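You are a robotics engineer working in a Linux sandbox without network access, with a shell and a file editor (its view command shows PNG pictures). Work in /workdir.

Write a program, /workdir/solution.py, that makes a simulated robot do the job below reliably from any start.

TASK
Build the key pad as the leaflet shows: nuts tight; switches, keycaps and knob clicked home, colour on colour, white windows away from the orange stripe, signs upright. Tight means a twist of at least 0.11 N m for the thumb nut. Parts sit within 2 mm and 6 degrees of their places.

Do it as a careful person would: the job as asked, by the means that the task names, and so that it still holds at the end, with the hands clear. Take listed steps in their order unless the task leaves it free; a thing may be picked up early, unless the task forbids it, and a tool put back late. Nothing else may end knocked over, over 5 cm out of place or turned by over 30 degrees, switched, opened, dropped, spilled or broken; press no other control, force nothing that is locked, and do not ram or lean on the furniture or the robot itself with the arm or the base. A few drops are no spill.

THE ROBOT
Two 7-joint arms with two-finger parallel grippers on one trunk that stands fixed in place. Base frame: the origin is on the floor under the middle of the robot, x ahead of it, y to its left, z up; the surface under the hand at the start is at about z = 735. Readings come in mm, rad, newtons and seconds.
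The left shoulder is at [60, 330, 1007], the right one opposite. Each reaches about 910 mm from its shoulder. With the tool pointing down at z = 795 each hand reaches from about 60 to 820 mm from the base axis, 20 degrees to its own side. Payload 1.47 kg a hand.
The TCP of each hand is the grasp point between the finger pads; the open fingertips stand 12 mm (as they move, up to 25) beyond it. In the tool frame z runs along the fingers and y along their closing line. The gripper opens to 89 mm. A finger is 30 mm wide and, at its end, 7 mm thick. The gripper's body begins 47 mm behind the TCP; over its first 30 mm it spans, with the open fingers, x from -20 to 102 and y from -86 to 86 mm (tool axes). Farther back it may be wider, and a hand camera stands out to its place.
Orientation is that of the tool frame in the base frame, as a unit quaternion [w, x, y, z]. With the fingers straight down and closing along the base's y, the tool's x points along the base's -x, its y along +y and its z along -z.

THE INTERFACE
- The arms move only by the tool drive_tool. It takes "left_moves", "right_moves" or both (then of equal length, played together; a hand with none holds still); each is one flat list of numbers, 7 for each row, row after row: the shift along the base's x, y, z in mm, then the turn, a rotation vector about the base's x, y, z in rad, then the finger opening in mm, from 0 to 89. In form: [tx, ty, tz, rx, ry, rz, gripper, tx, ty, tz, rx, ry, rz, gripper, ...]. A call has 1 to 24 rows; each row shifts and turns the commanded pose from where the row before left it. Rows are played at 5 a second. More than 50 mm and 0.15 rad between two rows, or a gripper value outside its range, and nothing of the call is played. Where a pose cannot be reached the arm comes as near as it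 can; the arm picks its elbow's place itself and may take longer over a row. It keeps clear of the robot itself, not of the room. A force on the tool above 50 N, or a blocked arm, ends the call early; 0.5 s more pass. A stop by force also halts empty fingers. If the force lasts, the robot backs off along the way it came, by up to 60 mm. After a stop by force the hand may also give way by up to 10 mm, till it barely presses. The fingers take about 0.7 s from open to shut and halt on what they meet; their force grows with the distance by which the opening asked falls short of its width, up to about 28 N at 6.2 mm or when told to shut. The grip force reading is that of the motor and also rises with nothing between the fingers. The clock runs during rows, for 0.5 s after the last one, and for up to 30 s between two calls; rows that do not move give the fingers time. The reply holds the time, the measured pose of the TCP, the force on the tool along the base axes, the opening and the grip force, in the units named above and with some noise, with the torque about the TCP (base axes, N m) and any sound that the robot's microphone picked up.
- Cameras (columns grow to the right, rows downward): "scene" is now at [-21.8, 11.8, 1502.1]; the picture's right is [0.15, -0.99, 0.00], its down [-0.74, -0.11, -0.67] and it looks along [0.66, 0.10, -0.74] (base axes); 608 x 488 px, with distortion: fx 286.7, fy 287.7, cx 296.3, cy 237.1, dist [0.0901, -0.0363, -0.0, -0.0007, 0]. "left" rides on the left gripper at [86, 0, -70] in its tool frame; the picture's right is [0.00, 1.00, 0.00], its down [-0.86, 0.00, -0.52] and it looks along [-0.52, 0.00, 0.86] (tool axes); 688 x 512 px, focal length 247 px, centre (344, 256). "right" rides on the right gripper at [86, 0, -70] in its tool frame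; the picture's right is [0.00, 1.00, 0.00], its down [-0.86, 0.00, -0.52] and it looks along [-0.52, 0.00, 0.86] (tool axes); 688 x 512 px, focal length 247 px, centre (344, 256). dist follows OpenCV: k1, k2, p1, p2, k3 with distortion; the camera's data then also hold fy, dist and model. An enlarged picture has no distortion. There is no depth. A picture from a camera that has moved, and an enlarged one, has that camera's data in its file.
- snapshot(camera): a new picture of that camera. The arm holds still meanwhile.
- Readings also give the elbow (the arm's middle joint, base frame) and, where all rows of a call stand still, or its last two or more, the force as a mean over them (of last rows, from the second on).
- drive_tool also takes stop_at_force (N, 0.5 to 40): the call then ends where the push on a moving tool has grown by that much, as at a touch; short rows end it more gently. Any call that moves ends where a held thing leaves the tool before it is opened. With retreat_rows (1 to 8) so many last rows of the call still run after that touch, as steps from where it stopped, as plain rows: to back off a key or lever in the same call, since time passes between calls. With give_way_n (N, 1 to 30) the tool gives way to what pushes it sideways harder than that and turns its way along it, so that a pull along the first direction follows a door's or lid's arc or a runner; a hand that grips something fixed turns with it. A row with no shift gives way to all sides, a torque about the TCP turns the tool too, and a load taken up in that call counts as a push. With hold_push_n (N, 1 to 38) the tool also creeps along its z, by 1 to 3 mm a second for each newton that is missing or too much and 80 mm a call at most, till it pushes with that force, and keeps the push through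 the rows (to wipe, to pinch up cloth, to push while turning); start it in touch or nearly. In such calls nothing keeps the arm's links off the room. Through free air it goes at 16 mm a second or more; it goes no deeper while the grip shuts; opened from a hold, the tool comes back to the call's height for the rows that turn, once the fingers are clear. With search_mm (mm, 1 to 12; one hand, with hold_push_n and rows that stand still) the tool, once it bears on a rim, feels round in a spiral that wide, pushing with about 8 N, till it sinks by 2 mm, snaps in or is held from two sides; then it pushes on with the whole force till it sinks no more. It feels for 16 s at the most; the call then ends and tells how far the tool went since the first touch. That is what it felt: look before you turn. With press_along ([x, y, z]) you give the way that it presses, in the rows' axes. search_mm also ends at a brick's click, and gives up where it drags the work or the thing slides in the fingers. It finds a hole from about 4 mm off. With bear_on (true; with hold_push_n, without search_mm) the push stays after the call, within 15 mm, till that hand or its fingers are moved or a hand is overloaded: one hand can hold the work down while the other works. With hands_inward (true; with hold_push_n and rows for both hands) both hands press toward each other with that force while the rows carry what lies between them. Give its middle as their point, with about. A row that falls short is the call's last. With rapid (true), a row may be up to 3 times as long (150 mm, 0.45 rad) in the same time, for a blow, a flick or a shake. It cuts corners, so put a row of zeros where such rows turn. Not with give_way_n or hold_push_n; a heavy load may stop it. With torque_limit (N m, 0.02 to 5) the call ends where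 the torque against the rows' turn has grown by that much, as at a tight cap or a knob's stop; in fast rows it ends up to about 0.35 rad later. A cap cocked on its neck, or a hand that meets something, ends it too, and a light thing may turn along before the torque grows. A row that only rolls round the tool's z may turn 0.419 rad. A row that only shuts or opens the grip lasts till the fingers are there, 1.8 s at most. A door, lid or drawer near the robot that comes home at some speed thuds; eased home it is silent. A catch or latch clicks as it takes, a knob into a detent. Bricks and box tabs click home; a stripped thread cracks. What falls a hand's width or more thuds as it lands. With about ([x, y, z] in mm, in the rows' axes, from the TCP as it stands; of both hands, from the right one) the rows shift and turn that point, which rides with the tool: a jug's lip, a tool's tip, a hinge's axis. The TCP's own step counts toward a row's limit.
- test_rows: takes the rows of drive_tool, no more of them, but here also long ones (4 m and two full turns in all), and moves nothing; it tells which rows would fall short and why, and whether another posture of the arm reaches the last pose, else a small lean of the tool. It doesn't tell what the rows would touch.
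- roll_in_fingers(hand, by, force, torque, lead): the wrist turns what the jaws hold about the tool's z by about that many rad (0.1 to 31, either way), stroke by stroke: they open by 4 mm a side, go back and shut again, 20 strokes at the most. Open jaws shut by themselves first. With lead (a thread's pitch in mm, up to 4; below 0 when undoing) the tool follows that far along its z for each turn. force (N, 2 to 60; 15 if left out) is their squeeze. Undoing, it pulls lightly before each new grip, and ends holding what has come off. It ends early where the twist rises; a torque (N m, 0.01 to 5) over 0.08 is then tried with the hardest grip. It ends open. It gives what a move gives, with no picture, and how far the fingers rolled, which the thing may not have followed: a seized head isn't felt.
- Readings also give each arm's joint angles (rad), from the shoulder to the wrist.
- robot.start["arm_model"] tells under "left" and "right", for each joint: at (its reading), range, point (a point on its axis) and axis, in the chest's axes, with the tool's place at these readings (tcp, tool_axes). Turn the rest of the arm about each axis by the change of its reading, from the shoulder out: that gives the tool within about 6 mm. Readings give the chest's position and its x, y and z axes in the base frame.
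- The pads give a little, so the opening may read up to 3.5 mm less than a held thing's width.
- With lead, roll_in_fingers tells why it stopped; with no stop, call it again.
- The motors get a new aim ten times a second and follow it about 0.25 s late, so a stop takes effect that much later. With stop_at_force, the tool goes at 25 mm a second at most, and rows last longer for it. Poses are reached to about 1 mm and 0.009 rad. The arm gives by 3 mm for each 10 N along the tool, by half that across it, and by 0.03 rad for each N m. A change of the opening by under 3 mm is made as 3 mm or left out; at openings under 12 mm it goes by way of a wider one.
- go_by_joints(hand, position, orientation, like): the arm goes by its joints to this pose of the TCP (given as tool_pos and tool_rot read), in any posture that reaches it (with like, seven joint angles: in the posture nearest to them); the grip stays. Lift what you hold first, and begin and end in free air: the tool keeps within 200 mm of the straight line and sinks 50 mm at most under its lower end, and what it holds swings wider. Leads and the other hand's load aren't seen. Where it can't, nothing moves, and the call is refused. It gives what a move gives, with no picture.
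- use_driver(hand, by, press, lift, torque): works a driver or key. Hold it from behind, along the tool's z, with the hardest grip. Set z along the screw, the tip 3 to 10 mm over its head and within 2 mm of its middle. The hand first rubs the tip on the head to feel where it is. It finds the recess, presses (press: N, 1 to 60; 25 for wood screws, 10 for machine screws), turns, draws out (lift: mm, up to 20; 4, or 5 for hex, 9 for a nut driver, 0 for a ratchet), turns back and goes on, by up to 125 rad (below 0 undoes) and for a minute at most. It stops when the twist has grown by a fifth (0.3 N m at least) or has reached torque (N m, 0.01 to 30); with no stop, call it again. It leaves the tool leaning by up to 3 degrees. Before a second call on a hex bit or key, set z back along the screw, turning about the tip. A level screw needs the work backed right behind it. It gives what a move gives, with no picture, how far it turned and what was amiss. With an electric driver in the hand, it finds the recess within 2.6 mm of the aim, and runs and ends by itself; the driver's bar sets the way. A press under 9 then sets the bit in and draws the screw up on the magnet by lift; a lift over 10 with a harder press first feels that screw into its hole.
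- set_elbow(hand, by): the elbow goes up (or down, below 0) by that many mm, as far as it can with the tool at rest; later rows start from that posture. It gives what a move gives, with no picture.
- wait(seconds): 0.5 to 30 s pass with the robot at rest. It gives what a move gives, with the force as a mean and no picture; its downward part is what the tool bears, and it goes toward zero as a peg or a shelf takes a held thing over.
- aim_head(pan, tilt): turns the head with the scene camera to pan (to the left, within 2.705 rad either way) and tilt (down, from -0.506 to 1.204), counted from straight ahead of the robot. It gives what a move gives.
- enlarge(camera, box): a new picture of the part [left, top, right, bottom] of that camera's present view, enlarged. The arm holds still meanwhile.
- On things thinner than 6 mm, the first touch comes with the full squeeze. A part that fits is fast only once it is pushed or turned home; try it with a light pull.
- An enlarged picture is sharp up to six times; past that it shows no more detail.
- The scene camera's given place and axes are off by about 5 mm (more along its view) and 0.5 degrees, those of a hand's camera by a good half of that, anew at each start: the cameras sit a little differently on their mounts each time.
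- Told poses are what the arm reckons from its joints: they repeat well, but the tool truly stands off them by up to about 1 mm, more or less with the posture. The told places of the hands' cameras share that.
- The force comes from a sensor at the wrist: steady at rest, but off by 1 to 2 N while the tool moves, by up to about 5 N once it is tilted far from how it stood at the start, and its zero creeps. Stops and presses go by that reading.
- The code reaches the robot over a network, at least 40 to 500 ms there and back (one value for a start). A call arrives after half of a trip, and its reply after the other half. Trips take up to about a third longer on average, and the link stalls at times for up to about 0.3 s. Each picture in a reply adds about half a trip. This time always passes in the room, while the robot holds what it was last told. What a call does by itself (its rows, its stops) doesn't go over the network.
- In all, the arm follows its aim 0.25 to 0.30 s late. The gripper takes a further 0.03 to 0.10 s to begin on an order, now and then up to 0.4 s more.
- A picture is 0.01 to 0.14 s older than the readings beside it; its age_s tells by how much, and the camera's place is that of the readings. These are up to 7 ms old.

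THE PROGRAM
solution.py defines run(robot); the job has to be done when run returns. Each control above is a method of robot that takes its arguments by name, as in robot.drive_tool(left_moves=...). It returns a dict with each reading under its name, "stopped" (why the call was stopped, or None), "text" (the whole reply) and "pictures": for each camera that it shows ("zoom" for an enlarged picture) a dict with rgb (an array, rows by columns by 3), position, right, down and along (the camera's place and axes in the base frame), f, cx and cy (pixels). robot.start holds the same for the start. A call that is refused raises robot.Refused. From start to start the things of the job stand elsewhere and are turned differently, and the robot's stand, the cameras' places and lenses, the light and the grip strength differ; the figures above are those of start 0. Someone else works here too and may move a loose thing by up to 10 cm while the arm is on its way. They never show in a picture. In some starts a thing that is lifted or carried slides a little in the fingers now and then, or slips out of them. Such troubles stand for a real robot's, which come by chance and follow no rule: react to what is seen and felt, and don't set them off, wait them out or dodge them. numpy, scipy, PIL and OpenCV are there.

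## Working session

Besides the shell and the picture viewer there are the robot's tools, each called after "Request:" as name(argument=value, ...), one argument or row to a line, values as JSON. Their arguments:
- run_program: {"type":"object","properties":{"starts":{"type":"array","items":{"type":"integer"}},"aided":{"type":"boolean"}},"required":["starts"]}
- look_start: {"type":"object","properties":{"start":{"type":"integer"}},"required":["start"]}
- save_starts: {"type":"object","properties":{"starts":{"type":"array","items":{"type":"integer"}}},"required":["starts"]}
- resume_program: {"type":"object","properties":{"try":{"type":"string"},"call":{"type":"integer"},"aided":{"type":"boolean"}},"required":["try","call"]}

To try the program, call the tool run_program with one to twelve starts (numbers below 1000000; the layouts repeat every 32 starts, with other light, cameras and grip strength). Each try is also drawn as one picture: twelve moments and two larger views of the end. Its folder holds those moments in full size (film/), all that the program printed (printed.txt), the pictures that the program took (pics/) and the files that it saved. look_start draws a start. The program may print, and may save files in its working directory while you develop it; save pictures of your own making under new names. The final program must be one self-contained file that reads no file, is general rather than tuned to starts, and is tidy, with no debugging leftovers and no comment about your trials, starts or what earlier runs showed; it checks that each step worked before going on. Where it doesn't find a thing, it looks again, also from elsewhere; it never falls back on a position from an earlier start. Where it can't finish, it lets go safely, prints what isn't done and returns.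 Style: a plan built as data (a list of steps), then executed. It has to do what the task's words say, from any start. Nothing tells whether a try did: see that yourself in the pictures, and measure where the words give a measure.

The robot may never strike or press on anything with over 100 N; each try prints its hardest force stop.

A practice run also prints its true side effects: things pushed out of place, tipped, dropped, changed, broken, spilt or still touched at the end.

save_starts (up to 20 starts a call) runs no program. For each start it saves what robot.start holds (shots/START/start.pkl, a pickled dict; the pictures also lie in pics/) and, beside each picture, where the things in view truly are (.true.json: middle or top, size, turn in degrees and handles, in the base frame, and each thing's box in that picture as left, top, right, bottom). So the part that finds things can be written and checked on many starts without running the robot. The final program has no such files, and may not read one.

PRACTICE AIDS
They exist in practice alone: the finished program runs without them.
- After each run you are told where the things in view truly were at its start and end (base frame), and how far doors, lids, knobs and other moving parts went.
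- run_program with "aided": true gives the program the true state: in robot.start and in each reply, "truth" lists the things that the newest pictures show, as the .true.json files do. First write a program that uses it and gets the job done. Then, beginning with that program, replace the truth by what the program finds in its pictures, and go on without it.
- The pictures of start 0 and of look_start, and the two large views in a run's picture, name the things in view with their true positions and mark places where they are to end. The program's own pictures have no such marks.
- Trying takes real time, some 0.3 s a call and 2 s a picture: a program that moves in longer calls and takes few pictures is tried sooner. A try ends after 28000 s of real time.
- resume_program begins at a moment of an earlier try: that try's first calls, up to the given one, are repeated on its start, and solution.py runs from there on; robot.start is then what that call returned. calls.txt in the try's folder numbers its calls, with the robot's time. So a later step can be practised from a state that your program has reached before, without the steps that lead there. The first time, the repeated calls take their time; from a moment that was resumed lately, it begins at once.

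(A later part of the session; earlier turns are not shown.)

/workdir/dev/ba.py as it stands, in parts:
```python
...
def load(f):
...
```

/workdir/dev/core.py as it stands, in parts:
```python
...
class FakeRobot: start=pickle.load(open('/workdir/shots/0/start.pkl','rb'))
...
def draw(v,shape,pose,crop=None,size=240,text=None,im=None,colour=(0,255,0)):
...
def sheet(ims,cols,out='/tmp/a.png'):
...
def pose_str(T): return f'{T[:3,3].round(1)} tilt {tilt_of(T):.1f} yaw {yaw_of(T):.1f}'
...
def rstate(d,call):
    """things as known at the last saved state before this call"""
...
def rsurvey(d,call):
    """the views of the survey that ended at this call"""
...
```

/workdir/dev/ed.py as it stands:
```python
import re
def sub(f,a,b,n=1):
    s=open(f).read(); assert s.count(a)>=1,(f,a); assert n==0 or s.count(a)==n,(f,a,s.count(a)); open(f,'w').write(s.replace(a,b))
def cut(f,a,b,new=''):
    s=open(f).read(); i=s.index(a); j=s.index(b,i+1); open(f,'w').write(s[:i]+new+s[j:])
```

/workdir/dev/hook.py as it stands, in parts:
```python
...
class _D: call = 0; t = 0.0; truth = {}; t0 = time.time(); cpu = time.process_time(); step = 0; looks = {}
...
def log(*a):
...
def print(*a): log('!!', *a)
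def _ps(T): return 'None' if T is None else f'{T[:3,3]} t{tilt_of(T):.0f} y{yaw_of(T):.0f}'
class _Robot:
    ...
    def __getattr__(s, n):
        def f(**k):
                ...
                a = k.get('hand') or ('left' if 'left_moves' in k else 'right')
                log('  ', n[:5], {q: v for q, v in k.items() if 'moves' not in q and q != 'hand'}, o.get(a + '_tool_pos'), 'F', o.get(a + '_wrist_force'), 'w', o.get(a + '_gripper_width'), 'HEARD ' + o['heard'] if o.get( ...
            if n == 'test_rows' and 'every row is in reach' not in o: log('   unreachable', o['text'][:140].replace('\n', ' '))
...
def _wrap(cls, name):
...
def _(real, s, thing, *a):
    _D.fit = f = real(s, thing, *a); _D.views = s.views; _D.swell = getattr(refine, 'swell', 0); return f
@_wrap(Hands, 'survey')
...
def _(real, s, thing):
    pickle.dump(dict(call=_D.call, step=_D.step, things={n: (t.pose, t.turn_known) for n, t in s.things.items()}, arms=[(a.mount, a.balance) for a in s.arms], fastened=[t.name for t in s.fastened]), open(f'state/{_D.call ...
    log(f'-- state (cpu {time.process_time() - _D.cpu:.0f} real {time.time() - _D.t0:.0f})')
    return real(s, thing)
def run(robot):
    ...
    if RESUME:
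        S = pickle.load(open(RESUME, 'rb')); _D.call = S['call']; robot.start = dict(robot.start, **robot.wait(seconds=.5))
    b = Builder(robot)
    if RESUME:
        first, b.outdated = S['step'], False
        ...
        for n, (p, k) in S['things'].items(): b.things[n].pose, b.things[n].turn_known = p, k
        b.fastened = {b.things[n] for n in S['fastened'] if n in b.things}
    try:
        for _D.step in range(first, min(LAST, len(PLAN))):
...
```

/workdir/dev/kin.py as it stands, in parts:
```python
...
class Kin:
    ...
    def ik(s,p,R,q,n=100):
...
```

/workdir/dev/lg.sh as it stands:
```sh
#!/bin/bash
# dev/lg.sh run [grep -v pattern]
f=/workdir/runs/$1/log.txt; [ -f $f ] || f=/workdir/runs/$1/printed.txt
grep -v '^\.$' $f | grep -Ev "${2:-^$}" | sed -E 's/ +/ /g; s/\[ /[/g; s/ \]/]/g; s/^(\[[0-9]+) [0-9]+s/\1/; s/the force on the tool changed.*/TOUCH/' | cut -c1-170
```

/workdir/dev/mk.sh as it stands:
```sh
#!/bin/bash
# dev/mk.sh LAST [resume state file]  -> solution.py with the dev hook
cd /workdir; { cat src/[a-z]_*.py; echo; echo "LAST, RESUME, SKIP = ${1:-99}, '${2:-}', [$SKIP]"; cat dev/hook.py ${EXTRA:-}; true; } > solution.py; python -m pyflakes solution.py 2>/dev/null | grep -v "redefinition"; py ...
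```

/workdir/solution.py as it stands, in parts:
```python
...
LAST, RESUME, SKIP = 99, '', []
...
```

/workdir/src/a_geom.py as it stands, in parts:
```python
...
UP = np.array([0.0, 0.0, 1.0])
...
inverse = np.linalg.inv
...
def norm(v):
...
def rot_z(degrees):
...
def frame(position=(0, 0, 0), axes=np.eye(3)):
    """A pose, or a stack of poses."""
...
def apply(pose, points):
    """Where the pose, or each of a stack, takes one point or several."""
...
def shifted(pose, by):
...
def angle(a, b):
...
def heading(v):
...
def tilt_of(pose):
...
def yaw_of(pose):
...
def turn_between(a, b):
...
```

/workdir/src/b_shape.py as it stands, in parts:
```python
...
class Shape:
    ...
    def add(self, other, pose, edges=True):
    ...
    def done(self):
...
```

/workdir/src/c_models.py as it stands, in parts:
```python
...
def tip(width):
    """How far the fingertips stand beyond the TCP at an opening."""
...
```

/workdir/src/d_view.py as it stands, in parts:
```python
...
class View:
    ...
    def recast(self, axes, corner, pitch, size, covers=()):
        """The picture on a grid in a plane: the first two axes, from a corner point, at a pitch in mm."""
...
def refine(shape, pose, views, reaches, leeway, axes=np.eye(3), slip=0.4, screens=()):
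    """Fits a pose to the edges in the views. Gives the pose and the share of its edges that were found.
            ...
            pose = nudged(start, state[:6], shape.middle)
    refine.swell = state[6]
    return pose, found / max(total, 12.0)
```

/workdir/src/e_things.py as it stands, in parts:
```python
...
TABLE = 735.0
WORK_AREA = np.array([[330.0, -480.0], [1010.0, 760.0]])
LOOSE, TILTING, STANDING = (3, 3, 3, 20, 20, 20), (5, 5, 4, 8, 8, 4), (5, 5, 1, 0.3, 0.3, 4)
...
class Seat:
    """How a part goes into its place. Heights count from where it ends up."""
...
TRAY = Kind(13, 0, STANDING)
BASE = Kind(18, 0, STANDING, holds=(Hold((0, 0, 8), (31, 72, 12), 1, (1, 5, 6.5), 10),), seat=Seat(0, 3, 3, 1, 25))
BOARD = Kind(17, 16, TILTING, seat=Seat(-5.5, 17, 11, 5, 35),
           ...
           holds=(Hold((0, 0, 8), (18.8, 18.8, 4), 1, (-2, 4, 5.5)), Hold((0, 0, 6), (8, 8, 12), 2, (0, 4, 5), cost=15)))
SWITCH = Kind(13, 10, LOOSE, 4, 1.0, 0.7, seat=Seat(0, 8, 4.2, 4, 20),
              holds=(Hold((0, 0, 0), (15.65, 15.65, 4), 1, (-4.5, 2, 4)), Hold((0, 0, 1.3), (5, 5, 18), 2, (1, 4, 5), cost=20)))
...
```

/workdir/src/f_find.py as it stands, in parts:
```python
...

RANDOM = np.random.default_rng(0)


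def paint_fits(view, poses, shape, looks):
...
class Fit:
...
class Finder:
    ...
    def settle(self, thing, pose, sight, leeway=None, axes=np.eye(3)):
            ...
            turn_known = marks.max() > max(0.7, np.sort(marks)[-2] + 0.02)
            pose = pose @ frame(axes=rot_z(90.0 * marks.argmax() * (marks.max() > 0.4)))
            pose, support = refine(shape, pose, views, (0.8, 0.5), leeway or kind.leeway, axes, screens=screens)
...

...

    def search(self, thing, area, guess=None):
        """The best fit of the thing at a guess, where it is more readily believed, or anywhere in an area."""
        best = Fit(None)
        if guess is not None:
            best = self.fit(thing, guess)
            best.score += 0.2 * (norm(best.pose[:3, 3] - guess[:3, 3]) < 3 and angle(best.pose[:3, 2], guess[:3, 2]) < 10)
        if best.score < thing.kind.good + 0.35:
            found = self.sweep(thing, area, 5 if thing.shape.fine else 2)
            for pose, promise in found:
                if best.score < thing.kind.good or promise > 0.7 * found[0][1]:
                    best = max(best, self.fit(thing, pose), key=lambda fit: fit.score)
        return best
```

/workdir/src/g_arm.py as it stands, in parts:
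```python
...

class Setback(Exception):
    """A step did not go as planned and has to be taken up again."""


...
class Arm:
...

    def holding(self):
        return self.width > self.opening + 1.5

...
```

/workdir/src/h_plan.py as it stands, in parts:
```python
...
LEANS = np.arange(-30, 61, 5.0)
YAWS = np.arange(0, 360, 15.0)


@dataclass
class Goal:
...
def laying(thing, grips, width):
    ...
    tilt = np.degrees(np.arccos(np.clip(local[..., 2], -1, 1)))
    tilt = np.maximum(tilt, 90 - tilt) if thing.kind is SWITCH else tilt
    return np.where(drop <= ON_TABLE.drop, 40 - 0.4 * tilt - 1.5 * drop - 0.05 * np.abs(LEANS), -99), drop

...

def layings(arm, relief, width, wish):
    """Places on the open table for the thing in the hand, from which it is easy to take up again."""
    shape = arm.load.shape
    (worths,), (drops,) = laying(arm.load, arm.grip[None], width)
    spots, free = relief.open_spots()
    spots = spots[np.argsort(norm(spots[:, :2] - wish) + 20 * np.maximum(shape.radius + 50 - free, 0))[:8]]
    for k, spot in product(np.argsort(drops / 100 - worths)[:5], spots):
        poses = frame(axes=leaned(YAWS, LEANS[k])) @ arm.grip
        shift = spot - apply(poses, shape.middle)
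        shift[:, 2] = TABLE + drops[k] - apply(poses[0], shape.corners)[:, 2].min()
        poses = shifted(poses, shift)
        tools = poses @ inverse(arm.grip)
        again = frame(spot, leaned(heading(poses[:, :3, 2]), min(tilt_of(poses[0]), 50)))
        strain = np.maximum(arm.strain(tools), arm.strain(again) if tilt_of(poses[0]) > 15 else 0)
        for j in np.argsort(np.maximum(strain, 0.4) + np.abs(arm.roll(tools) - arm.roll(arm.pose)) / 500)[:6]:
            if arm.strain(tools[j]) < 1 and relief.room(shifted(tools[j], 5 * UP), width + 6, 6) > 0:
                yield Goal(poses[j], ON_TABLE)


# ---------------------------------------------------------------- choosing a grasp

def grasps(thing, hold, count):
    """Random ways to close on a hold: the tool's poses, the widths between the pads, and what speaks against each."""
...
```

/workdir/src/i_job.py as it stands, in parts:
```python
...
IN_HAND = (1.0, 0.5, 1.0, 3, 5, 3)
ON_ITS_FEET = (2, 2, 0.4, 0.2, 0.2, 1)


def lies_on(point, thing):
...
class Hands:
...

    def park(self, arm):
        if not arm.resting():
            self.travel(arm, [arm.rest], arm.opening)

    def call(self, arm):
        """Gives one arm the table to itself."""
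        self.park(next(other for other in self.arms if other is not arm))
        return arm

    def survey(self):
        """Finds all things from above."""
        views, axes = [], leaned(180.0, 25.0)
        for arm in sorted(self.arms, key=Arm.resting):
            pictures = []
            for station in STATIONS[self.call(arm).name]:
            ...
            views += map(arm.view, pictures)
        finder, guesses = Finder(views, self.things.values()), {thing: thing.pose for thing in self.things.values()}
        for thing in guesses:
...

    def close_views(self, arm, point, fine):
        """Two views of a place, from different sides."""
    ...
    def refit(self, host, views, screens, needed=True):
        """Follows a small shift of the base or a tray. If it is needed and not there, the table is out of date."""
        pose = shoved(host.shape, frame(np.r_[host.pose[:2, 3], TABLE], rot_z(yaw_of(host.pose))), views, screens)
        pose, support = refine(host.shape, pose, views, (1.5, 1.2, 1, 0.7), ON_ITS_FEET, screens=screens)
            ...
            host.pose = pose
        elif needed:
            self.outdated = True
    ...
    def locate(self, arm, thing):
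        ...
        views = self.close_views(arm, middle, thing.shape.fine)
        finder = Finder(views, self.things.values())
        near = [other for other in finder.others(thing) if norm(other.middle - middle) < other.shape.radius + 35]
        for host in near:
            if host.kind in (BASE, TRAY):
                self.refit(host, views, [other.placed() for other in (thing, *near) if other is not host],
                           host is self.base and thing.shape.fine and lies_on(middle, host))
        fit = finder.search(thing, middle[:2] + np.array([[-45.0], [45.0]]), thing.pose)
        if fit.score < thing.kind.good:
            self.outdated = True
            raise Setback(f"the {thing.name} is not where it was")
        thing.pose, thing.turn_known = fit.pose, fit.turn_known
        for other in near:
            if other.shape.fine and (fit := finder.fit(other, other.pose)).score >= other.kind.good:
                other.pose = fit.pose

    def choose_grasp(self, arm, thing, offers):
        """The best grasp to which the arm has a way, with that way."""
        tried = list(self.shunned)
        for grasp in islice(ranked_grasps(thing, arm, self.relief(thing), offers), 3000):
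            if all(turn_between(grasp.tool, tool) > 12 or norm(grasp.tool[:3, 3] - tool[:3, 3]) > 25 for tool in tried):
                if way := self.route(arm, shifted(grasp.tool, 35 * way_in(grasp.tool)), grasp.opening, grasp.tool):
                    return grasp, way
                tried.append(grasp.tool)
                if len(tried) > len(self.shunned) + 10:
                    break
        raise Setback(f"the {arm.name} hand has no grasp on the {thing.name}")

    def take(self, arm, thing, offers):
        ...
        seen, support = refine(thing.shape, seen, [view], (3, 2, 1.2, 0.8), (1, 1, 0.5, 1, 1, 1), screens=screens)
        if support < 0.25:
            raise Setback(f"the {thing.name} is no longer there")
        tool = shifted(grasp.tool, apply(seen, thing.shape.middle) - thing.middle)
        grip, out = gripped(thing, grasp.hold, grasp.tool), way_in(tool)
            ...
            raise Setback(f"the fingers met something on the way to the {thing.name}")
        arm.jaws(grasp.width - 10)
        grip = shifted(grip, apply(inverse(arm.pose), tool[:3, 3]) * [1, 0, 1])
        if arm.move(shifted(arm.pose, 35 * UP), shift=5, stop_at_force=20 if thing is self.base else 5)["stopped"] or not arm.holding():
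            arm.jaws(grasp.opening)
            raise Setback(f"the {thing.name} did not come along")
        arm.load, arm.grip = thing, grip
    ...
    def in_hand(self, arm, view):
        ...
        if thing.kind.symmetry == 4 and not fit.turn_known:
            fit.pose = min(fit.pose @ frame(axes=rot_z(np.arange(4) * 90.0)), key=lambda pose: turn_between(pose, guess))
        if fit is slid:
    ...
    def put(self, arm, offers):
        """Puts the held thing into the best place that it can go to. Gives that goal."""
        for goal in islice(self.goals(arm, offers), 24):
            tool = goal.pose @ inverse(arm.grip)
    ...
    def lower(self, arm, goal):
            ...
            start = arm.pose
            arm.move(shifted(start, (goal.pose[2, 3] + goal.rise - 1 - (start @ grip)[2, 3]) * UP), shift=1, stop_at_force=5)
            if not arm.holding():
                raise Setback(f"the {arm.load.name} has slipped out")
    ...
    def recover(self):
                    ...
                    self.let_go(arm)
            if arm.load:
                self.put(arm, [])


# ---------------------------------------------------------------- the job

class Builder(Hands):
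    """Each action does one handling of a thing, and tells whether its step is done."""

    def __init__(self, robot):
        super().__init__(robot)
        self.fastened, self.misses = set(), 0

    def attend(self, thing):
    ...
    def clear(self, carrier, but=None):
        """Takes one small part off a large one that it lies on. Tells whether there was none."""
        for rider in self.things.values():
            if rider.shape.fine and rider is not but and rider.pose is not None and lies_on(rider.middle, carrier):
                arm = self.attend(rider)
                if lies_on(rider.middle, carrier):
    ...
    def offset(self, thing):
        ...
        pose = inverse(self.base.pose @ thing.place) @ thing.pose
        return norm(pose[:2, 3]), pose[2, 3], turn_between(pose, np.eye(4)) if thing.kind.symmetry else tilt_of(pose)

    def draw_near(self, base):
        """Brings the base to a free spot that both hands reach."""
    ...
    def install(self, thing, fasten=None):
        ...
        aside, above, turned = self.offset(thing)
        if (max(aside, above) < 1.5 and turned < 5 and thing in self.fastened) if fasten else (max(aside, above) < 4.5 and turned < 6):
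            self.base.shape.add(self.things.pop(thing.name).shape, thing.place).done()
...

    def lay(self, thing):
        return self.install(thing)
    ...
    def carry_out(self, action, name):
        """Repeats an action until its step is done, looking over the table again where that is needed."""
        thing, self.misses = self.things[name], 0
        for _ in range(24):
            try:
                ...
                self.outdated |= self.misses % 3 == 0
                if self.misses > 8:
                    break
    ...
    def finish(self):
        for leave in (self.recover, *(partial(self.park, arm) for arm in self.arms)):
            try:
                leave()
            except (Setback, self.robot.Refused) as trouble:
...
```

```bash
cd /workdir && cp -r src /tmp/src_before_ctx7 && cat > /tmp/e1.py <<'EOF'
exec(open('/workdir/dev/ed.py').read())
J,F,E,G,H='src/i_job.py','src/f_find.py','src/e_things.py','src/g_arm.py','src/h_plan.py'
# survey
cut(J,'        finder, guesses = Finder(views, self.things.values()), {thing','    def close_views','''        finder = Finder(views, self.things.values())
        for thing in self.things.values():
            if not thing.shape.fine:
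                fit = finder.search(thing, WORK_AREA, thing.pose)
                self.follow(thing, fit.pose if fit.score >= thing.kind.good else None)
        guesses = {thing: thing.pose for thing in self.things.values() if thing.shape.fine}
        for thing in guesses:
            thing.pose = None
        for demand, thing in product((1, 0.7), guesses):
            if thing.pose is None and (fit := finder.search(thing, WORK_AREA, guesses[thing])).score >= demand * thing.kind.good:
                thing.pose = fit.pose
        self.outdated = False

    def riders(self, host):
        """The small parts that lie on a large one."""
        held = [arm.load for arm in self.arms]
        return [thing for thing in self.things.values()
                if thing.shape.fine and thing not in held and thing.pose is not None and lies_on(thing.middle, host)]

    def follow(self, host, pose):
        """Notes a large thing's new pose. What lies on it has gone along."""
        if host.pose is not None and pose is not None:
            for rider in self.riders(host):
                rider.pose = pose @ inverse(host.pose) @ rider.pose
        host.pose = pose

''')
cut(J,'        pose = shoved(host.shape','        elif needed:','''        pose = frame(np.r_[host.pose[:2, 3], TABLE], rot_z(yaw_of(host.pose)))
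        pose, support = max((refine(host.shape, start, views, (1.5, 1.2, 1, 0.7), ON_ITS_FEET, screens=screens)
                             for start in (pose, shoved(host.shape, pose, views, screens))), key=lambda fit: fit[1])
        if support > (0.5 if host is self.base else 0.33):
            self.follow(host, pose)
''')
sub(J,'''        if support < 0.25:
''','''        if support < 0.25:
            self.outdated = True
''')
sub(J,'''        arm.jaws(grasp.width - 10)
''','''        arm.jaws(grasp.width - 10)
        if not -5 < arm.width - grasp.width < 8:
            arm.jaws(grasp.opening)
            raise Setback(f"the fingers did not close on the {thing.name}")
''')
sub(J,'''            arm.move(shifted(start, (goal.pose[2, 3] + goal.rise - 1 - (start @ grip)[2, 3]) * UP), shift=1, stop_at_force=5)
''','''            depth = (start @ grip)[2, 3] - goal.pose[2, 3] - goal.rise + (1 if goal.host else 2.5)
            arm.move(shifted(start, -depth * UP), shift=1, stop_at_force=5)
''')
# posture
cut(J,'    def park(self, arm):','    def survey','''    def park(self, arm):
        if not arm.resting():
            self.travel(arm, [arm.rest], arm.opening)
        if arm.wound_up():
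            arm.unwind()

    def call(self, arm):
        """Gives one arm the table to itself."""
        for other in self.arms:
            if other is not arm or arm.wound_up():
                self.park(other)
        return arm

''')
sub(G,'''    def holding(self):''','''    def wound_up(self):
        """Whether the upper arm has crept round, move by move, so far that it costs the arm some of its reach."""
        return abs(self.joints[2]) > 1.2

    def unwind(self):
        x, y, z, w = Rotation.from_matrix(self.rest[:3, :3]).as_quat().tolist()
        posture = [*self.robot.start[f"{self.name}_joint angles"][:6], float(self.side * np.radians(self.roll(self.rest)))]
        self.read(self.robot.go_by_joints(hand=self.name, position=self.rest[:3, 3].tolist(), orientation=[w, x, y, z], like=posture))

    def holding(self):''')
sub(J,'''            if arm.load:
                self.put(arm, [])
''','''            if arm.load:
                self.put(self.call(arm), [])

    def leave(self, arm):
        """Brings an arm to rest. What it still holds is first set down where it is."""
        if arm.load:
            arm.move(shifted(arm.pose, (TABLE - arm.pose[2, 3]) * UP), shift=3, stop_at_force=5)
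            self.let_go(arm)
        self.park(arm)
''')
sub(J,'''        for leave in (self.recover, *(partial(self.park, arm) for arm in self.arms)):
            try:
                leave()''','''        for action in (self.recover, *(partial(self.leave, arm) for arm in self.arms)):
            try:
                action()''')
# clear uses riders
cut(J,'''        for rider in self.things.values():
            if rider.shape.fine and rider is not but''','''                arm = self.attend(rider)''','''        for rider in self.riders(carrier):
            if rider is not but:
''')
# verification
sub(J,'''        self.fastened, self.misses = set(), 0
''','''        self.misses = 0
        self.trust = 0.0    # how high the step's part may seem to stand, after what was felt in fastening it
''')
cut(J,'''        return norm(pose[:2, 3]), pose[2, 3], turn_between''','    def draw_near','''        turned = turn_between(QUARTERS[:1 if thing.turn_known else 4], pose).min() if thing.kind.symmetry else tilt_of(pose)
        return norm(pose[:2, 3]), pose[2, 3], turned

''')
cut(J,'        if (max(aside, above) < 1.5 and turned','    def lay(self','''        if (self.trust and above < self.trust and aside < 3 if fasten else max(aside, above) < 4.5) and turned < 6:
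            self.base.shape.add(self.things.pop(thing.name).shape, thing.place).done()
            return True
        if fasten and aside < 3 and above < thing.kind.seat.caught + 1 and turned < 12:
            self.trust = min(self.trust + fasten(arm, thing), 2.5)
        else:
            self.trust, offers = 0.0, self.offers(thing)
            self.take(arm, thing, offers)
            self.put(arm, offers)
        return False

    def over(self, arm, thing, tips, opening, roll=0):
        """Brings the hand over a part's place, closing across the pad. Gives its pose with the fingertips at that height."""
        point = apply(self.base.pose @ thing.place, [0, 0, tips + tip(opening)])
        tools = frame(point, attitude(yaw_of(self.base.pose) + np.array([90, 270])))
        self.travel(arm, shifted(tools[np.argsort(np.abs(arm.roll(tools) - roll))], 25 * UP), opening)
        return tools[turn_between(tools, arm.pose).argmin()]

    def press(self, arm, thing):
        """Presses a part with the shut fingers, harder each time, until it clicks."""
        arm.go(self.over(arm, thing, thing.shape.corners[:, 2].max() + self.offset(thing)[1] + 2, 0), shift=12)
        clicked = any(arm.play([[0.0] * 7] * 8, hold_push_n=force).get("heard") for force in (12, 24, 36))
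        arm.move(shifted(arm.pose, 36 * UP), shift=12)
        return 2.5 if clicked else 0.6

    def tighten(self, arm, nut):
        """Rolls a nut down its stud until the twist says that it is tight. The hand turns back above the knob's shaft."""
        gap = max(self.offset(nut)[1], 0)
        tool = self.over(arm, nut, gap + 7.5, 28, 80)
        for _ in range(28):
            arm.go(shifted(tool, 14 * UP))
            arm.go(tool, shift=5, stop_at_force=10)
            reply = arm.read(self.robot.roll_in_fingers(hand=arm.name, by=STROKE, force=15, torque=TWIST, lead=LEAD))
            drift, width = arm.pose[:3, 3] - tool[:3, 3], arm.width
            arm.go(shifted(arm.pose, 14 * UP), opening=max(width, 28), shift=7)
            if not 24 < width < 33 or norm(drift) > 6:
                break
            if "rose to the torque" in reply["text"]:
                arm.go(shifted(arm.pose, 20 * UP))
                return 2.0
            sink = min(gap, LEAD * STROKE / (2 * np.pi))
            gap, tool = gap - sink, shifted(tool, np.r_[drift[:2], -sink])
        raise Setback(f"the {nut.name} does not get tight")

''')
sub(J,'''        thing, self.misses = self.things[name], 0
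        for _ in range(24):''','''        thing, self.misses, self.trust = self.things[name], 0, 0.0
        for _ in range(40):''')
sub(J,'if self.misses > 8:','if self.misses > 12:')
sub(J,'''ON_ITS_FEET = (2, 2, 0.4, 0.2, 0.2, 1)
''','''ON_ITS_FEET = (2, 2, 0.4, 0.2, 0.2, 1)
STROKE, TWIST, LEAD = 2.8, 0.16, 0.8    # for the nuts: rad, N m, mm a turn
''')
sub(J,'fit.pose @ frame(axes=rot_z(np.arange(4) * 90.0))','fit.pose @ QUARTERS')
sub(F,'''RANDOM = np.random.default_rng(0)
''','''RANDOM = np.random.default_rng(0)
QUARTERS = frame(axes=rot_z(np.arange(4) * 90.0))
''')
sub(F,'pose @ frame(axes=rot_z(90.0 * marks.argmax() * (marks.max() > 0.4)))','pose @ QUARTERS[marks.argmax() * (marks.max() > 0.4)]')
s=open(F).read(); i=s.index('    def search(')
open(F,'w').write(s[:i]+'''    def search(self, thing, area, guess=None):
        """The best fit of the thing at a guess, where it is more readily believed, or anywhere in an area."""
        best = first = Fit(None) if guess is None else self.fit(thing, guess)
        if best.score < thing.kind.good + 0.25:
            found = self.sweep(thing, area, 5 if thing.shape.fine else 2)
            for pose, promise in found:
                if best.score < thing.kind.good or promise > 0.7 * found[0][1]:
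                    best = max(best, self.fit(thing, pose), key=lambda fit: fit.score)
        if guess is not None and norm(first.pose[:3, 3] - guess[:3, 3]) < 3 and norm(best.pose[:3, 3] - guess[:3, 3]) < 3:
            best.score += 0.2
        return best


''')
sub(F,'''        best = first = Fit(None) if''','''        best = Fit(None) if''')
sub(F,'''norm(first.pose[:3, 3] - guess[:3, 3]) < 3 and norm(best.pose[:3, 3] - guess[:3, 3]) < 3:''','''norm(best.pose[:3, 3] - guess[:3, 3]) < 3 and angle(best.pose[:3, 2], guess[:3, 2]) < 10:''')
sub(E,'[[330.0, -480.0]','[[290.0, -480.0]')
sub(E,'seat=Seat(0, 3, 3, 1, 25)','seat=Seat(0, 3, 12, 1, 25)')
sub(E,'Seat(0, 8, 4.2, 4, 20)','Seat(0, 8, 5.5, 4, 20)')
# laying
sub(H,'''    tilt = np.maximum(tilt, 90 - tilt) if thing.kind is SWITCH else tilt
''','''    tilt = np.interp(tilt, *zip(*SWITCH_SETTLES.items())) if thing.kind is SWITCH else tilt
''')
sub(H,'''YAWS = np.arange(0, 360, 15.0)
''','''YAWS = np.arange(0, 360, 15.0)
# A switch cannot stand on its peg: from the tilt at which it is let go, the tilt at which it is likely to end.
SWITCH_SETTLES = {0: 80, 25: 50, 33: 35, 40: 38, 44: 80, 51: 70, 53: 55, 56: 75, 110: 110, 140: 115, 150: 170, 180: 180}
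''')
cut(H,'def layings(','# ---------------------------------------------------------------- choosing a grasp','''def layings(arm, relief, width, wish):
    """Places on the open table for the thing in the hand, from which it is easy to take up again."""
    def places(lean, drop, spot):
        poses = frame(axes=leaned(YAWS, lean)) @ arm.grip
        shift = spot - apply(poses, shape.middle)
        shift[:, 2] = TABLE + drop - apply(poses[0], shape.corners)[:, 2].min()
        poses = shifted(poses, shift)
        tools = poses @ inverse(arm.grip)
        again = frame(spot, leaned(heading(poses[:, :3, 2]), min(tilt_of(poses[0]), 50)))
        strain = np.maximum(arm.strain(tools), arm.strain(again) if tilt_of(poses[0]) > 15 else 0)
        easiest = np.argsort(np.maximum(strain, 0.4) + np.abs(arm.roll(tools) - arm.roll(arm.pose)) / 500)[:6:2]
        return [poses[j] for j in easiest if arm.strain(tools[j]) < 1 and relief.room(shifted(tools[j], 5 * UP), width + 6, 6) > 0]

    shape = arm.load.shape
    (worths,), (drops,) = laying(arm.load, arm.grip[None], width)
    spots, free = relief.open_spots()
    spots = spots[np.argsort(norm(spots[:, :2] - wish) + 20 * np.maximum(shape.radius + 50 - free, 0))[:24:3]]
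    for k in np.argsort(drops / 100 - worths)[:8]:
        yield from islice((Goal(pose, ON_TABLE) for spot in spots for pose in places(LEANS[k], drops[k], spot)), 6)


''')
sub(J,'islice(self.goals(arm, offers), 24)','self.goals(arm, offers)')
K='dev/hook.py'
sub(K,", fastened=[t.name for t in s.fastened])",", trust=s.trust)")
sub(K,"""        b.fastened = {b.things[n] for n in S['fastened'] if n in b.things}\n""","")
sub(K,"""real {time.time() - _D.t0:.0f})')
    return real(s, thing)""","""real {time.time() - _D.t0:.0f})', *(a.joints for a in s.arms))
    return real(s, thing)
@_wrap(Arm, 'unwind')
def _(real, s):
    j = s.joints; real(s); log('  UNWIND', s.name, j, '->', s.joints)""")
sub(K,"robot.start = dict(robot.start, **robot.wait(seconds=.5))\n    b = Builder(robot)","robot.start = dict(robot.start, **robot.wait(seconds=.5))\n    b = Builder(robot)\n    if RESUME: robot.start.update({n + '_joint angles': [0.9, -0.42, -0.28, 2.08, -0.1, 1.47, -2.47] for n in STATIONS})")
sub(K,"""{q: v for q, v in k.items() if 'moves' not in q and q != 'hand'}, o.get(a + '_tool_pos')""","""{q: v for q, v in k.items() if 'moves' not in q and q != 'hand'} if n[0] != 'r' else o.get(a + '_joint angles')[6], o.get(a + '_tool_pos')""")
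sub(K,"; _D.swell = getattr(refine, 'swell', 0)","")
sub('src/d_view.py',"    refine.swell = state[6]\n","")
EOF
python /tmp/e1.py && SKIP="" dev/mk.sh 99; python - <<'EOF'
import pickle
S=pickle.load(open('/workdir/shots/0/start.pkl','rb'))
for n in('left','right'):
    m=S['arm_model'][n]
    js=m['joints'] if 'joints' in m else m
    print(n,[ (j['range']) for j in (js if isinstance(js,list) else js.values()) if isinstance(j,dict) and 'range' in j])
EOF
sed -n 1,40p dev/kin.py
```

```text
left []
right []
import numpy as np, pickle
from scipy.spatial.transform import Rotation as Rot
class Kin:
    def __init__(s,m,chest):
        s.q0=np.array(m['at']); s.pt=np.array(m['point'])+chest; s.ax=np.array(m['axis']); s.ax/=np.linalg.norm(s.ax,axis=1)[:,None]
        s.tcp=np.array(m['tcp'])+chest; s.R0=np.array(m['tool_axes']).T; s.rng=np.array(m['range'])
    def fk(s,q):
        R=np.eye(3); t=np.zeros(3); P=[];A=[]
        for i in range(7):
            p=R@s.pt[i]+t; a=R@s.ax[i]; P.append(p);A.append(a)
            Ri=Rot.from_rotvec(a*(q[i]-s.q0[i])).as_matrix(); R=Ri@R; t=Ri@(t-p)+p
        return R@s.tcp+t,R@s.R0,np.array(P),np.array(A)
    def ik(s,p,R,q,n=100):
        q=np.array(q,float)
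        for _ in range(n):
            pp,RR,P,A=s.fk(q); e=np.r_[p-pp,300*Rot.from_matrix(R@RR.T).as_rotvec()]
            if np.linalg.norm(e)<.05: break
            J=np.vstack([np.cross(A,pp-P).T,300*A.T]); d=J.T@np.linalg.solve(J@J.T+100*np.eye(6),e)
            q=np.clip(q+d/max(1,abs(d).max()/.2),s.rng[:,0],s.rng[:,1])
        return q,np.linalg.norm(e)
if __name__=='__main__':
    st=pickle.load(open('shots/0/start.pkl','rb'))
    from exlib import *
    np.set_printoptions(precision=2,suppress=True)
    for h,tg in(('left',[640,139,770]),('right',[620,-70,770])):
        k=Kin(st['arm_model'][h],np.array(st['chest position']))
        qs=np.linspace(-.05,3.1,300); d=[np.linalg.norm(k.fk(np.r_[k.q0[:3],x,k.q0[4:]])[2][4]-k.pt[0]) for x in qs]; print('max',max(d),qs[np.argmax(d)])
        for sg in(1,-1):
            q=k.q0
            for yaw in range(0,361,45):
                q,e=k.ik(np.array(tg),Rz(sg*yaw)@DOWN,q); print(h,sg*yaw,q,round(e,1))
```

```bash
cd /workdir && OMP_NUM_THREADS=1 python - <<'EOF'
exec(open('dev/core.py').read())
from kin import Kin
st=FakeRobot.start
for n in('left','right'):
    k=Kin(st['arm_model'][n],np.array(st['chest position'])); a=Arm(FakeRobot,n)
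    print(n,k.rng.T)
    print('start roll',a.roll(a.pose),np.degrees(a.joints[6])*a.side)
    q=k.q0
    for T in a.track([a.rest],10,2): q,e=k.ik(T[:3,3],T[:3,:3],q)
    print('tracked',q,e,'roll',a.roll(a.rest))
    like=np.r_[k.q0[:6],a.side*np.radians(a.roll(a.rest))]
    print('like',like,k.ik(a.rest[:3,3],a.rest[:3,:3],like))
EOF
for s in 0 1 2 3 4 5 6 7; do python -c "
import pickle
S=pickle.load(open('/workdir/shots/$s/start.pkl','rb'));print(S['left_joint angles'],S['right_joint angles'])"; done
```

```text
left [[-3.05 -2.02 -3.05 -0.05 -3.05 -1.66 -3.05]
 [ 3.05  2.06  3.05  3.16  3.05  3.11  3.05]]
start roll -148.19729535405054 -143.18215300319272
tracked [-0.03 -0.7  -0.18  2.59 -0.12  1.24 -0.65] 0.029614265621940833 roll -44.549177638356014
like [ 0.84 -0.4  -0.22  2.04 -0.09  1.49 -0.78] (array([ 0.36, -0.79, -0.49,  2.58, -0.35,  1.31, -0.43]), np.float64(0.030702917679524554))
right [[-3.05 -2.02 -3.05 -0.05 -3.05 -1.66 -3.05]
 [ 3.05  2.06  3.05  3.16  3.05  3.11  3.05]]
start roll 148.60460231077735 140.08818090948628
tracked [ 0.09 -0.72 -0.28  2.59 -0.19  1.26 -0.59] 0.026717348812884702 roll 44.509422230636574
like [ 1.   -0.44 -0.35  2.11 -0.15  1.45 -0.78] (array([ 0.47, -0.84, -0.57,  2.57, -0.42,  1.34, -0.35]), np.float64(0.0088981403149948))
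[0.836, -0.405, -0.216, 2.044, -0.086, 1.494, -2.499] [0.997, -0.442, -0.349, 2.114, -0.148, 1.447, -2.445]
[1.267, -0.421, -0.747, 2.149, -0.29, 1.321, -2.503] [1.154, -0.328, -0.646, 2.105, -0.202, 1.307, -2.555]
[0.913, -0.384, -0.271, 2.08, -0.101, 1.435, -2.466] [1.065, -0.529, -0.405, 2.094, -0.199, 1.539, -2.424]
[1.11, -0.724, -0.422, 2.1, -0.281, 1.716, -2.398] [0.953, -0.34, -0.284, 2.032, -0.096, 1.44, -2.447]
[0.874, -0.457, -0.264, 2.117, -0.115, 1.468, -2.498] [1.012, -0.408, -0.347, 2.025, -0.136, 1.503, -2.44]
[0.894, -0.271, -0.426, 2.117, -0.117, 1.276, -2.627] [1.014, -0.424, -0.353, 2.056, -0.143, 1.485, -2.44]
[0.894, -0.314, -0.232, 2.066, -0.073, 1.382, -2.457] [1.133, -0.534, -0.44, 2.03, -0.22, 1.602, -2.402]
[1.276, -0.386, -0.742, 2.103, -0.267, 1.339, -2.506] [1.065, -0.415, -0.384, 1.981, -0.152, 1.55, -2.428]
```

```bash
cd /workdir && cat > /tmp/e2.py <<'EOF'
exec(open('/workdir/dev/ed.py').read())
G,K='src/g_arm.py','dev/hook.py'
cut(G,'    def unwind(self):','    def holding','''    def unwind(self):
        position, orientation = self.rest[:3, 3].tolist(), np.roll(Rotation.from_matrix(self.rest[:3, :3]).as_quat(), 1).tolist()
        self.read(self.robot.go_by_joints(hand=self.name, position=position, orientation=orientation, like=REST_JOINTS))

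''')
sub(G,'''class Setback(Exception):''','''REST_JOINTS = [-0.25, -0.7, 0.0, 2.6, 0.0, 1.2, -0.8]


class Setback(Exception):''')
sub(K,"\n    if RESUME: robot.start.update({n + '_joint angles': [0.9, -0.42, -0.28, 2.08, -0.1, 1.47, -2.47] for n in STATIONS})","")
EOF
python /tmp/e2.py; SKIP="" dev/mk.sh 99; cat dev/tplan.py; ls runs/019_start5/state | sort -n | tr '\n' ' '
```

```text
exec(open('/workdir/dev/core.py').read())
for k in sys.argv[1:]:
    d=SURV[int(k)]; W=all_things(); print(d)
    for n,p in pickle.load(open(d+'/world.pkl','rb')).items(): W[n].pose=p
    arms=[Arm(FakeRobot,n) for n in('left','right')]
    for a in arms: a.pose=a.rest
    base=W['base']; turns=frame(axes=rot_z(YAWS))
    for n in ['base','board','plate','left nut','right nut']+[f'{c} switch' for c in KEYS]+[f'{c} keycap' for c in KEYS]+['knob']:
        t=W[n]; t0=time.time(); R=Relief([x for x in W.values() if x is not t]); t1=time.time()
        arm=min(arms,key=lambda a:norm(a.shoulder-t.middle))
        if n=='base': offers=[Goal(frame((430,0,TABLE),rot_z(-90.))[None],t.kind.seat,None,100)]
        else: offers=[Goal(t.place@turns[:1 if t.kind.symmetry else None],t.kind.seat,base,100)]
        if t.kind is SWITCH: offers.append(Goal(np.concatenate([frame((*h,FOAM_TOP+4.5))@turns for h in FOAM_HOLES]),IN_FOAM,W['switch tray'],70))
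        t.pose=R.rested(t)
        g=next(ranked_grasps(t,arm,R,offers),None); t2=time.time()
        if g is None: print(f'{n:14s} NONE',pose_str(t.pose),f'{t2-t1:.1f}s')
        elif g.worth<(0 if t.kind is SWITCH else 70) or t2-t1>4:
            gr=inverse(g.tool)@t.pose
            print(f'{n:14s} {arm.name[0]} tilt {tilt_of(t.pose):3.0f} worth {g.worth:3.0f} w{g.width:.0f} open {g.opening-g.width:.0f} lean {angle(g.tool[:3,2],-UP):.0f} rel {angle(gr[:3,2],-UP):.0f} strain {arm.strain(g.tool):.2f} x{gr[0,3]:.0f} bite {tip(g.width)-gr[2,3]:.1f} {t1-t0:.1f}+{t2-t1:.1f}s',flush=True)
        if n=='base': t.pose=offers[0].place[0]
        else: base.shape.add(t.shape,t.place).done(); del W[n]
35.pkl 57.pkl 63.pkl 85.pkl 91.pkl 116.pkl 122.pkl 144.pkl 161.pkl 167.pkl 191.pkl 202.pkl 
```

```bash
cd /workdir && cat > /tmp/x1.py <<'EOF'
@_wrap(Builder, 'finish')
def _(real, s):
    real(s)
    for a in s.arms: a.unwind(); log(_ps(a.pose))
    s.survey()
EOF
SKIP="" EXTRA=/tmp/x1.py dev/mk.sh 5 /workdir/runs/019_start5/state/191.pkl
```

```text
(no output)
```

Request:
resume_program(
  try="019_start5",
  call=191,
  aided=true,
)

```text
start 5: the program ran to its end; ended at 787 s after 111 calls; force stops 0; side effects: none; picture: runs/020_start5/film.png
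truly, at the start (base frame, mm): key pad base middle [690.0, 148.0, 752.0], turned -86.0 degrees; circuit board middle [756.0, 390.0, 762.0], turned -88.0 degrees; switch plate middle [801.0, -81.0, 753.0], turned -86.0 degrees; thumb nut middle [707.0, -18.0, 745.0], turned 66.0 degrees; thumb nut middle [734.0, -70.0, 745.0], turned -86.0 degrees; red key switch middle [541.0, 486.0, 742.0], turned -21.0 degrees; red keycap middle [688.0, -65.0, 745.0], turned -86.0 degrees; orange key switch middle [830.0, 444.0, 742.0], turned -97.0 degrees; orange keycap middle [717.0, -176.0, 745.0], turned -161.0 degrees; yellow key switch middle [797.0, 366.0, 746.0], turned 109.0 degrees; yellow keycap middle [641.0, -44.0, 745.0], turned -86.0 degrees; green key switch middle [552.0, 308.0, 744.0], turned 95.0 degrees; green keycap middle [691.0, -110.0, 745.0], turned -86.0 degrees; blue key switch middle [691.0, 349.0, 746.0], turned -97.0 degrees; blue keycap middle [626.0, -3.0, 745.0], turned -28.0 degrees; purple key switch middle [607.0, 476.0, 748.0], turned -125.0 degrees
truly, at the end (base frame, mm): key pad base middle [422.0, -2.0, 752.0], turned -90.0 degrees; circuit board middle [422.0, -3.0, 766.0], turned -90.0 degrees; switch plate middle [422.0, -2.0, 759.0], turned -90.0 degrees; thumb nut middle [422.0, -76.0, 767.0], turned 60.0 degrees; thumb nut middle [421.0, 72.0, 767.0], turned -78.0 degrees; red key switch middle [541.0, 486.0, 742.0], turned -21.0 degrees; red keycap middle [689.0, -64.0, 745.0], turned -87.0 degrees; orange keycap middle [717.0, -175.0, 745.0], turned -161.0 degrees; yellow keycap middle [641.0, -44.0, 745.0], turned -87.0 degrees; green key switch middle [552.0, 308.0, 744.0], turned 95.0 degrees; green keycap middle [692.0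, -110.0, 745.0], turned -87.0 degrees; blue key switch middle [691.0, 349.0, 746.0], turned -97.0 degrees; blue keycap middle [626.0, -2.0, 745.0], turned -28.0 degrees; purple key switch middle [607.0, 476.0, 748.0], turned -125.0 degrees; purple keycap middle [553.0, -55.0, 741.0], turned 173.0 degrees; pink key switch middle [561.0, 358.0, 742.0], turned 2.0 degrees
end at 785s step 4 cpu 55 real 1815
```

```bash
cd /workdir; dev/lg.sh 020_start5 | cut -c1-200; grep UNW runs/020_start5/log.txt
```

```text
[192] ==== STEP 4 right nut
[192] -- state (cpu 1 real 1191) [0.6 -0.9 -0.7 2.6 -0.5 1.4 -0.2] [0.5 0. 0.1 2.5 -0. 0.4 0.]
[198] refit base e[0.77, 0.77] [0.4 -0.1 0.2] dyaw 0.1 z 734.9
[198] locate right nut r s1.29 known [421.7 -75.7 766.9] t1 y-102 moved [0. 0.1 1.4] OFFSET [0.3 5.7 0.8] | err [-0.3 0.4 0.9] true t0 y81.0
[204] roll_ 0.251 [422.3, -76.0, 798.5] F [0.2, -1.1, -0.8] w 28.8 fingers rolled: 2.793
[208] roll_ 0.279 [421.5, -76.3, 798.4] F [0.6, -0.7, -0.4] w 28.8 fingers rolled: 2.793
[212] roll_ 0.293 [421.8, -76.3, 798.1] F [0.5, -0.6, -0.7] w 28.8 fingers rolled: 2.793
[216] roll_ 0.29 [422.3, -76.2, 798.2] F [0.5, -0.6, -0.6] w 28.8 fingers rolled: 2.793
[220] roll_ 0.283 [421.2, -76.8, 797.0] F [0.5, -0.5, -0.6] w 28.8 fingers rolled: 2.793
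[224] roll_ 0.29 [423.2, -75.9, 796.5] F [0.8, -0.6, -0.7] w 28.8 fingers rolled: 2.793
[228] roll_ 0.3 [420.9, -76.2, 797.3] F [0.6, -0.3, -0.3] w 28.8 fingers rolled: 2.793
[232] roll_ 0.284 [422.7, -75.6, 796.6] F [0.6, -0.6, -0.3] w 28.8 fingers rolled: 2.793
[236] roll_ 0.295 [421.1, -76.2, 796.0] F [0.2, -0.4, 0.1] w 28.8 fingers rolled: 2.793
[240] roll_ 0.291 [422.3, -75.8, 795.3] F [0.4, -0.8, -0.1] w 28.3 fingers rolled: 2.793
[244] roll_ 0.286 [422.3, -76.1, 795.6] F [0.6, -0.4, -0.1] w 28.8 fingers rolled: 2.793
[248] roll_ 0.304 [421.5, -76.1, 794.6] F [0.7, -0.3, -0.1] w 28.8 fingers rolled: 2.793
[252] roll_ 0.291 [422.8, -76.1, 794.4] F [0.6, -0.4, -0.1] w 28.3 fingers rolled: 2.793
[256] roll_ -0.627 [421.8, -75.8, 794.3] F [0.7, 0.0, 0.0] w 28.8 the twist at the wrist rose to the torque asked for fingers rolled: 1.484
[258] -- state (cpu 6 real 1687) [0.6 -0.9 -0.7 2.6 -0.5 1.4 -0.2] [0.4 0.1 0.2 2.3 -0. 0.7 -0.6]
[264] refit base e[0.69, 0.72] [0.1 -1.1 -0.2] dyaw -0.1 z 734.6
[264] locate right nut r s0.89 known [421.3 -76.8 761.4] t1 y-93 moved [-0.3 -1.1 -5.5] OFFSET [0.5 0.7 1.5] | err [-0.6 -0.7 0.4] true t0 y60.0
[264] ALL DONE
[269] UNWIND left [0.6 -0.9 -0.7 2.6 -0.5 1.4 -0.3] -> [-0.2 -0.7 -0. 2.6 -0. 1.2 -0.8]
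[269] [330. 399.5 979.9] t180 y127
[270] UNWIND right [-0. -0.7 -0.2 2.6 -0.1 1.2 -0.6] -> [-0.2 -0.7 -0. 2.6 -0. 1.2 -0.8]
[270] [329.7 -399.8 979.9] t180 y-180
[302] survey; missing []
[269]   UNWIND left [ 0.6 -0.9 -0.7  2.6 -0.5  1.4 -0.3] -> [-0.2 -0.7 -0.   2.6 -0.   1.2 -0.8]
[270]   UNWIND right [-0.  -0.7 -0.2  2.6 -0.1  1.2 -0.6] -> [-0.2 -0.7 -0.   2.6 -0.   1.2 -0.8]
```

```bash
cd /workdir && nproc && OMP_NUM_THREADS=1 python - <<'EOF'
exec(open('dev/core.py').read())
T=rstate('019_start1',400)
a=Arm(FakeRobot,'left'); a.pose=a.rest
for n in [k for k in T if k.endswith(' switch')]:
    t=T[n]
    if t.pose is None: print(n,'none'); continue
    R=Relief([x for x in T.values() if x is not t]); t.pose=R.rested(t); t0=time.time()
    g=next(ranked_grasps(t,a,R,[]),None)
    if g is None: print(n,'no grasp'); continue
    a.load,a.grip=t,gripped(t,g.hold,g.tool)
    L=list(layings(a,R,round(g.width),(470,230)))
    print(n,f'tilt {tilt_of(t.pose):.0f} worth {g.worth:.0f}',len(L),[round(float(tilt_of(l.pose))) for l in L[::6]],L[0].pose[:3,3],L[5].pose[:3,3],f'{time.time()-t0:.1f}')
EOF
```

```text
2
yellow switch tilt 2 worth 16 48 [30, 25, 20, 20, 15, 15, 25, 10] [459.83 240.64 742.16] [460.47 210.47 742.16] 0.6
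orange switch none
red switch tilt 44 worth -16 48 [34, 39, 29, 24, 54, 19, 49, 59] [459.81 240.71 741.95] [460.52 210.52 741.95] 0.5
pink switch tilt 110 worth -28 48 [55, 50, 60, 65, 70, 75, 80, 85] [459.72 241.05 742.16] [460.77 210.77 742.16] 0.6
purple switch no grasp
blue switch tilt 74 worth 16 48 [39, 34, 29, 54, 49, 59, 44, 64] [460.22 239.19 741.97] [460.42 209.27 741.97] 0.4
```

```bash
cd /workdir && cat dev/vrel.py; OMP_NUM_THREADS=1 python - <<'EOF'
exec(open('dev/core.py').read())
a=Arm(FakeRobot,'left'); a.pose=a.rest
for c in (100,400,700,1000,1500):
    T=rstate('019_start1',c); t=T['purple switch']
    if t.pose is None: continue
    R=Relief([x for x in T.values() if x is not t]); t.pose=R.rested(t)
    g=next(ranked_grasps(t,a,R,[]),None)
    print(c,pose_str(t.pose),apply(inverse(T['switch tray'].pose),t.middle),g and g.worth)
tr=json.load(open(glob.glob('shots/1/pics/*scene.true.json')[0]))
print([x for x in (tr if isinstance(tr,list) else tr['things']) if 'purple key' in x['name']])
EOF
```

```text
exec(open('/workdir/dev/core.py').read())
ims=[]
for a in sys.argv[1:]:
    k,n=a.split(':'); d=SURV[int(k)]; W=all_things(); n=n.replace('_',' ')
    for m,p in pickle.load(open(d+'/world.pkl','rb')).items(): W[m].pose=p
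    V=sviews(d); t=W[n]; v=Finder(V,W.values()).nearby(t,t.middle)[0][0]
    top=v.recast(np.array([[0,-1,0],[-1,0,0],[0,0,-1.]]).T,t.middle+[50,50,0],100/300,(300,300))
    im=draw(top,t.shape,t.pose,text=a)
    for o in W.values():
        if o is not t and norm(o.middle-t.middle)<o.shape.radius+60: draw(top,o.shape,o.pose,im=im,colour=(255,0,255))
    ims.append(im)
sheet(ims,4)
100 [743.  439.2 742.7] tilt 105.3 yaw -37.2 [ 13.95 131.01   7.26] None
400 [743.  439.2 742.7] tilt 105.3 yaw -37.2 [ 14.03 132.14   7.85] None
700 [743.5 439.5 742.6] tilt 110.9 yaw 142.9 [ 13.29 132.42   6.99] None
1000 [743.5 439.5 742.6] tilt 110.9 yaw 142.9 [ 13.29 132.42   6.99] -46.58739747048391
1500 [743.5 439.5 742.6] tilt 110.9 yaw 142.9 [ 13.29 132.42   6.99] None
[{'name': 'purple key switch', 'centre': [743.0, 440.0, 742.0], 'size': [16.0, 16.0, 18.0], 'yaw': 143.0, 'tilt': 110, 'foot_top_z': [732.0, 753.0]}]
```

```bash
cd /workdir && rm -f /tmp/a.png; OMP_NUM_THREADS=1 python - <<'EOF'
exec(open('dev/core.py').read())
T=rstate('019_start1',700); t=T['purple switch']
V=rsurvey('019_start1',40)
v=Finder(V,T.values()).nearby(t,t.middle)[0][0]
top=v.recast(np.array([[0,-1,0],[-1,0,0],[0,0,-1.]]).T,t.middle+[70,70,0],140/500,(500,500))
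im=draw(top,t.shape,t.pose)
for o in T.values():
    if o is not t and o.pose is not None and norm(o.middle-t.middle)<o.shape.radius+60: draw(top,o.shape,o.pose,im=im,colour=(255,0,255)); print(o.name,pose_str(o.pose))
sheet([im],1)
EOF
```

```text
leaflet [767.5 217.6 735.6] tilt 0.6 yaw -86.5
switch tray [609.8 443.6 734.8] tilt 0.1 yaw -86.5
```

View /tmp/a.png

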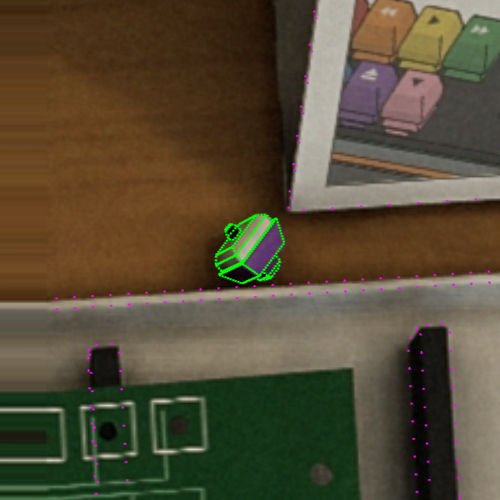

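```bash
cd /workdir && ls -d runs/015_* | wc -l; (OMP_NUM_THREADS=1 python dev/tplan.py 0 1 2 3 4 5 > /tmp/p1.txt &  OMP_NUM_THREADS=1 python dev/tplan.py 6 7 8 9 10 11 > /tmp/p2.txt; wait); cat /tmp/p1.txt /tmp/p2.txt | awk '/runs/ || /NONE/ || /worth -[3-9][0-9]/ || (!/switch/ && /worth +-?[0-3]?[0-9] /)' | cut -c1-110
```

```text
8
/workdir/runs/015_start0
/workdir/runs/015_start2
purple switch  l tilt  75 worth -50 w16 open 8 lean 40 rel 106 strain 0.97 x-11 bite -0.2 0.2+0.4s
red keycap     r tilt   3 worth  36 w18 open 10 lean 1 rel 3 strain 0.05 x11 bite -1.7 0.2+1.4s
/workdir/runs/015_start3
/workdir/runs/015_start6
/workdir/runs/015_start8
/workdir/runs/015_start10
/workdir/runs/015_start12
/workdir/runs/015_start15Traceback (most recent call last):
  File "/workdir/dev/tplan.py", line 3, in <module>
    d=SURV[int(k)]; W=all_things(); print(d)
      ~~~~^^^^^^^^
IndexError: list index out of range
```

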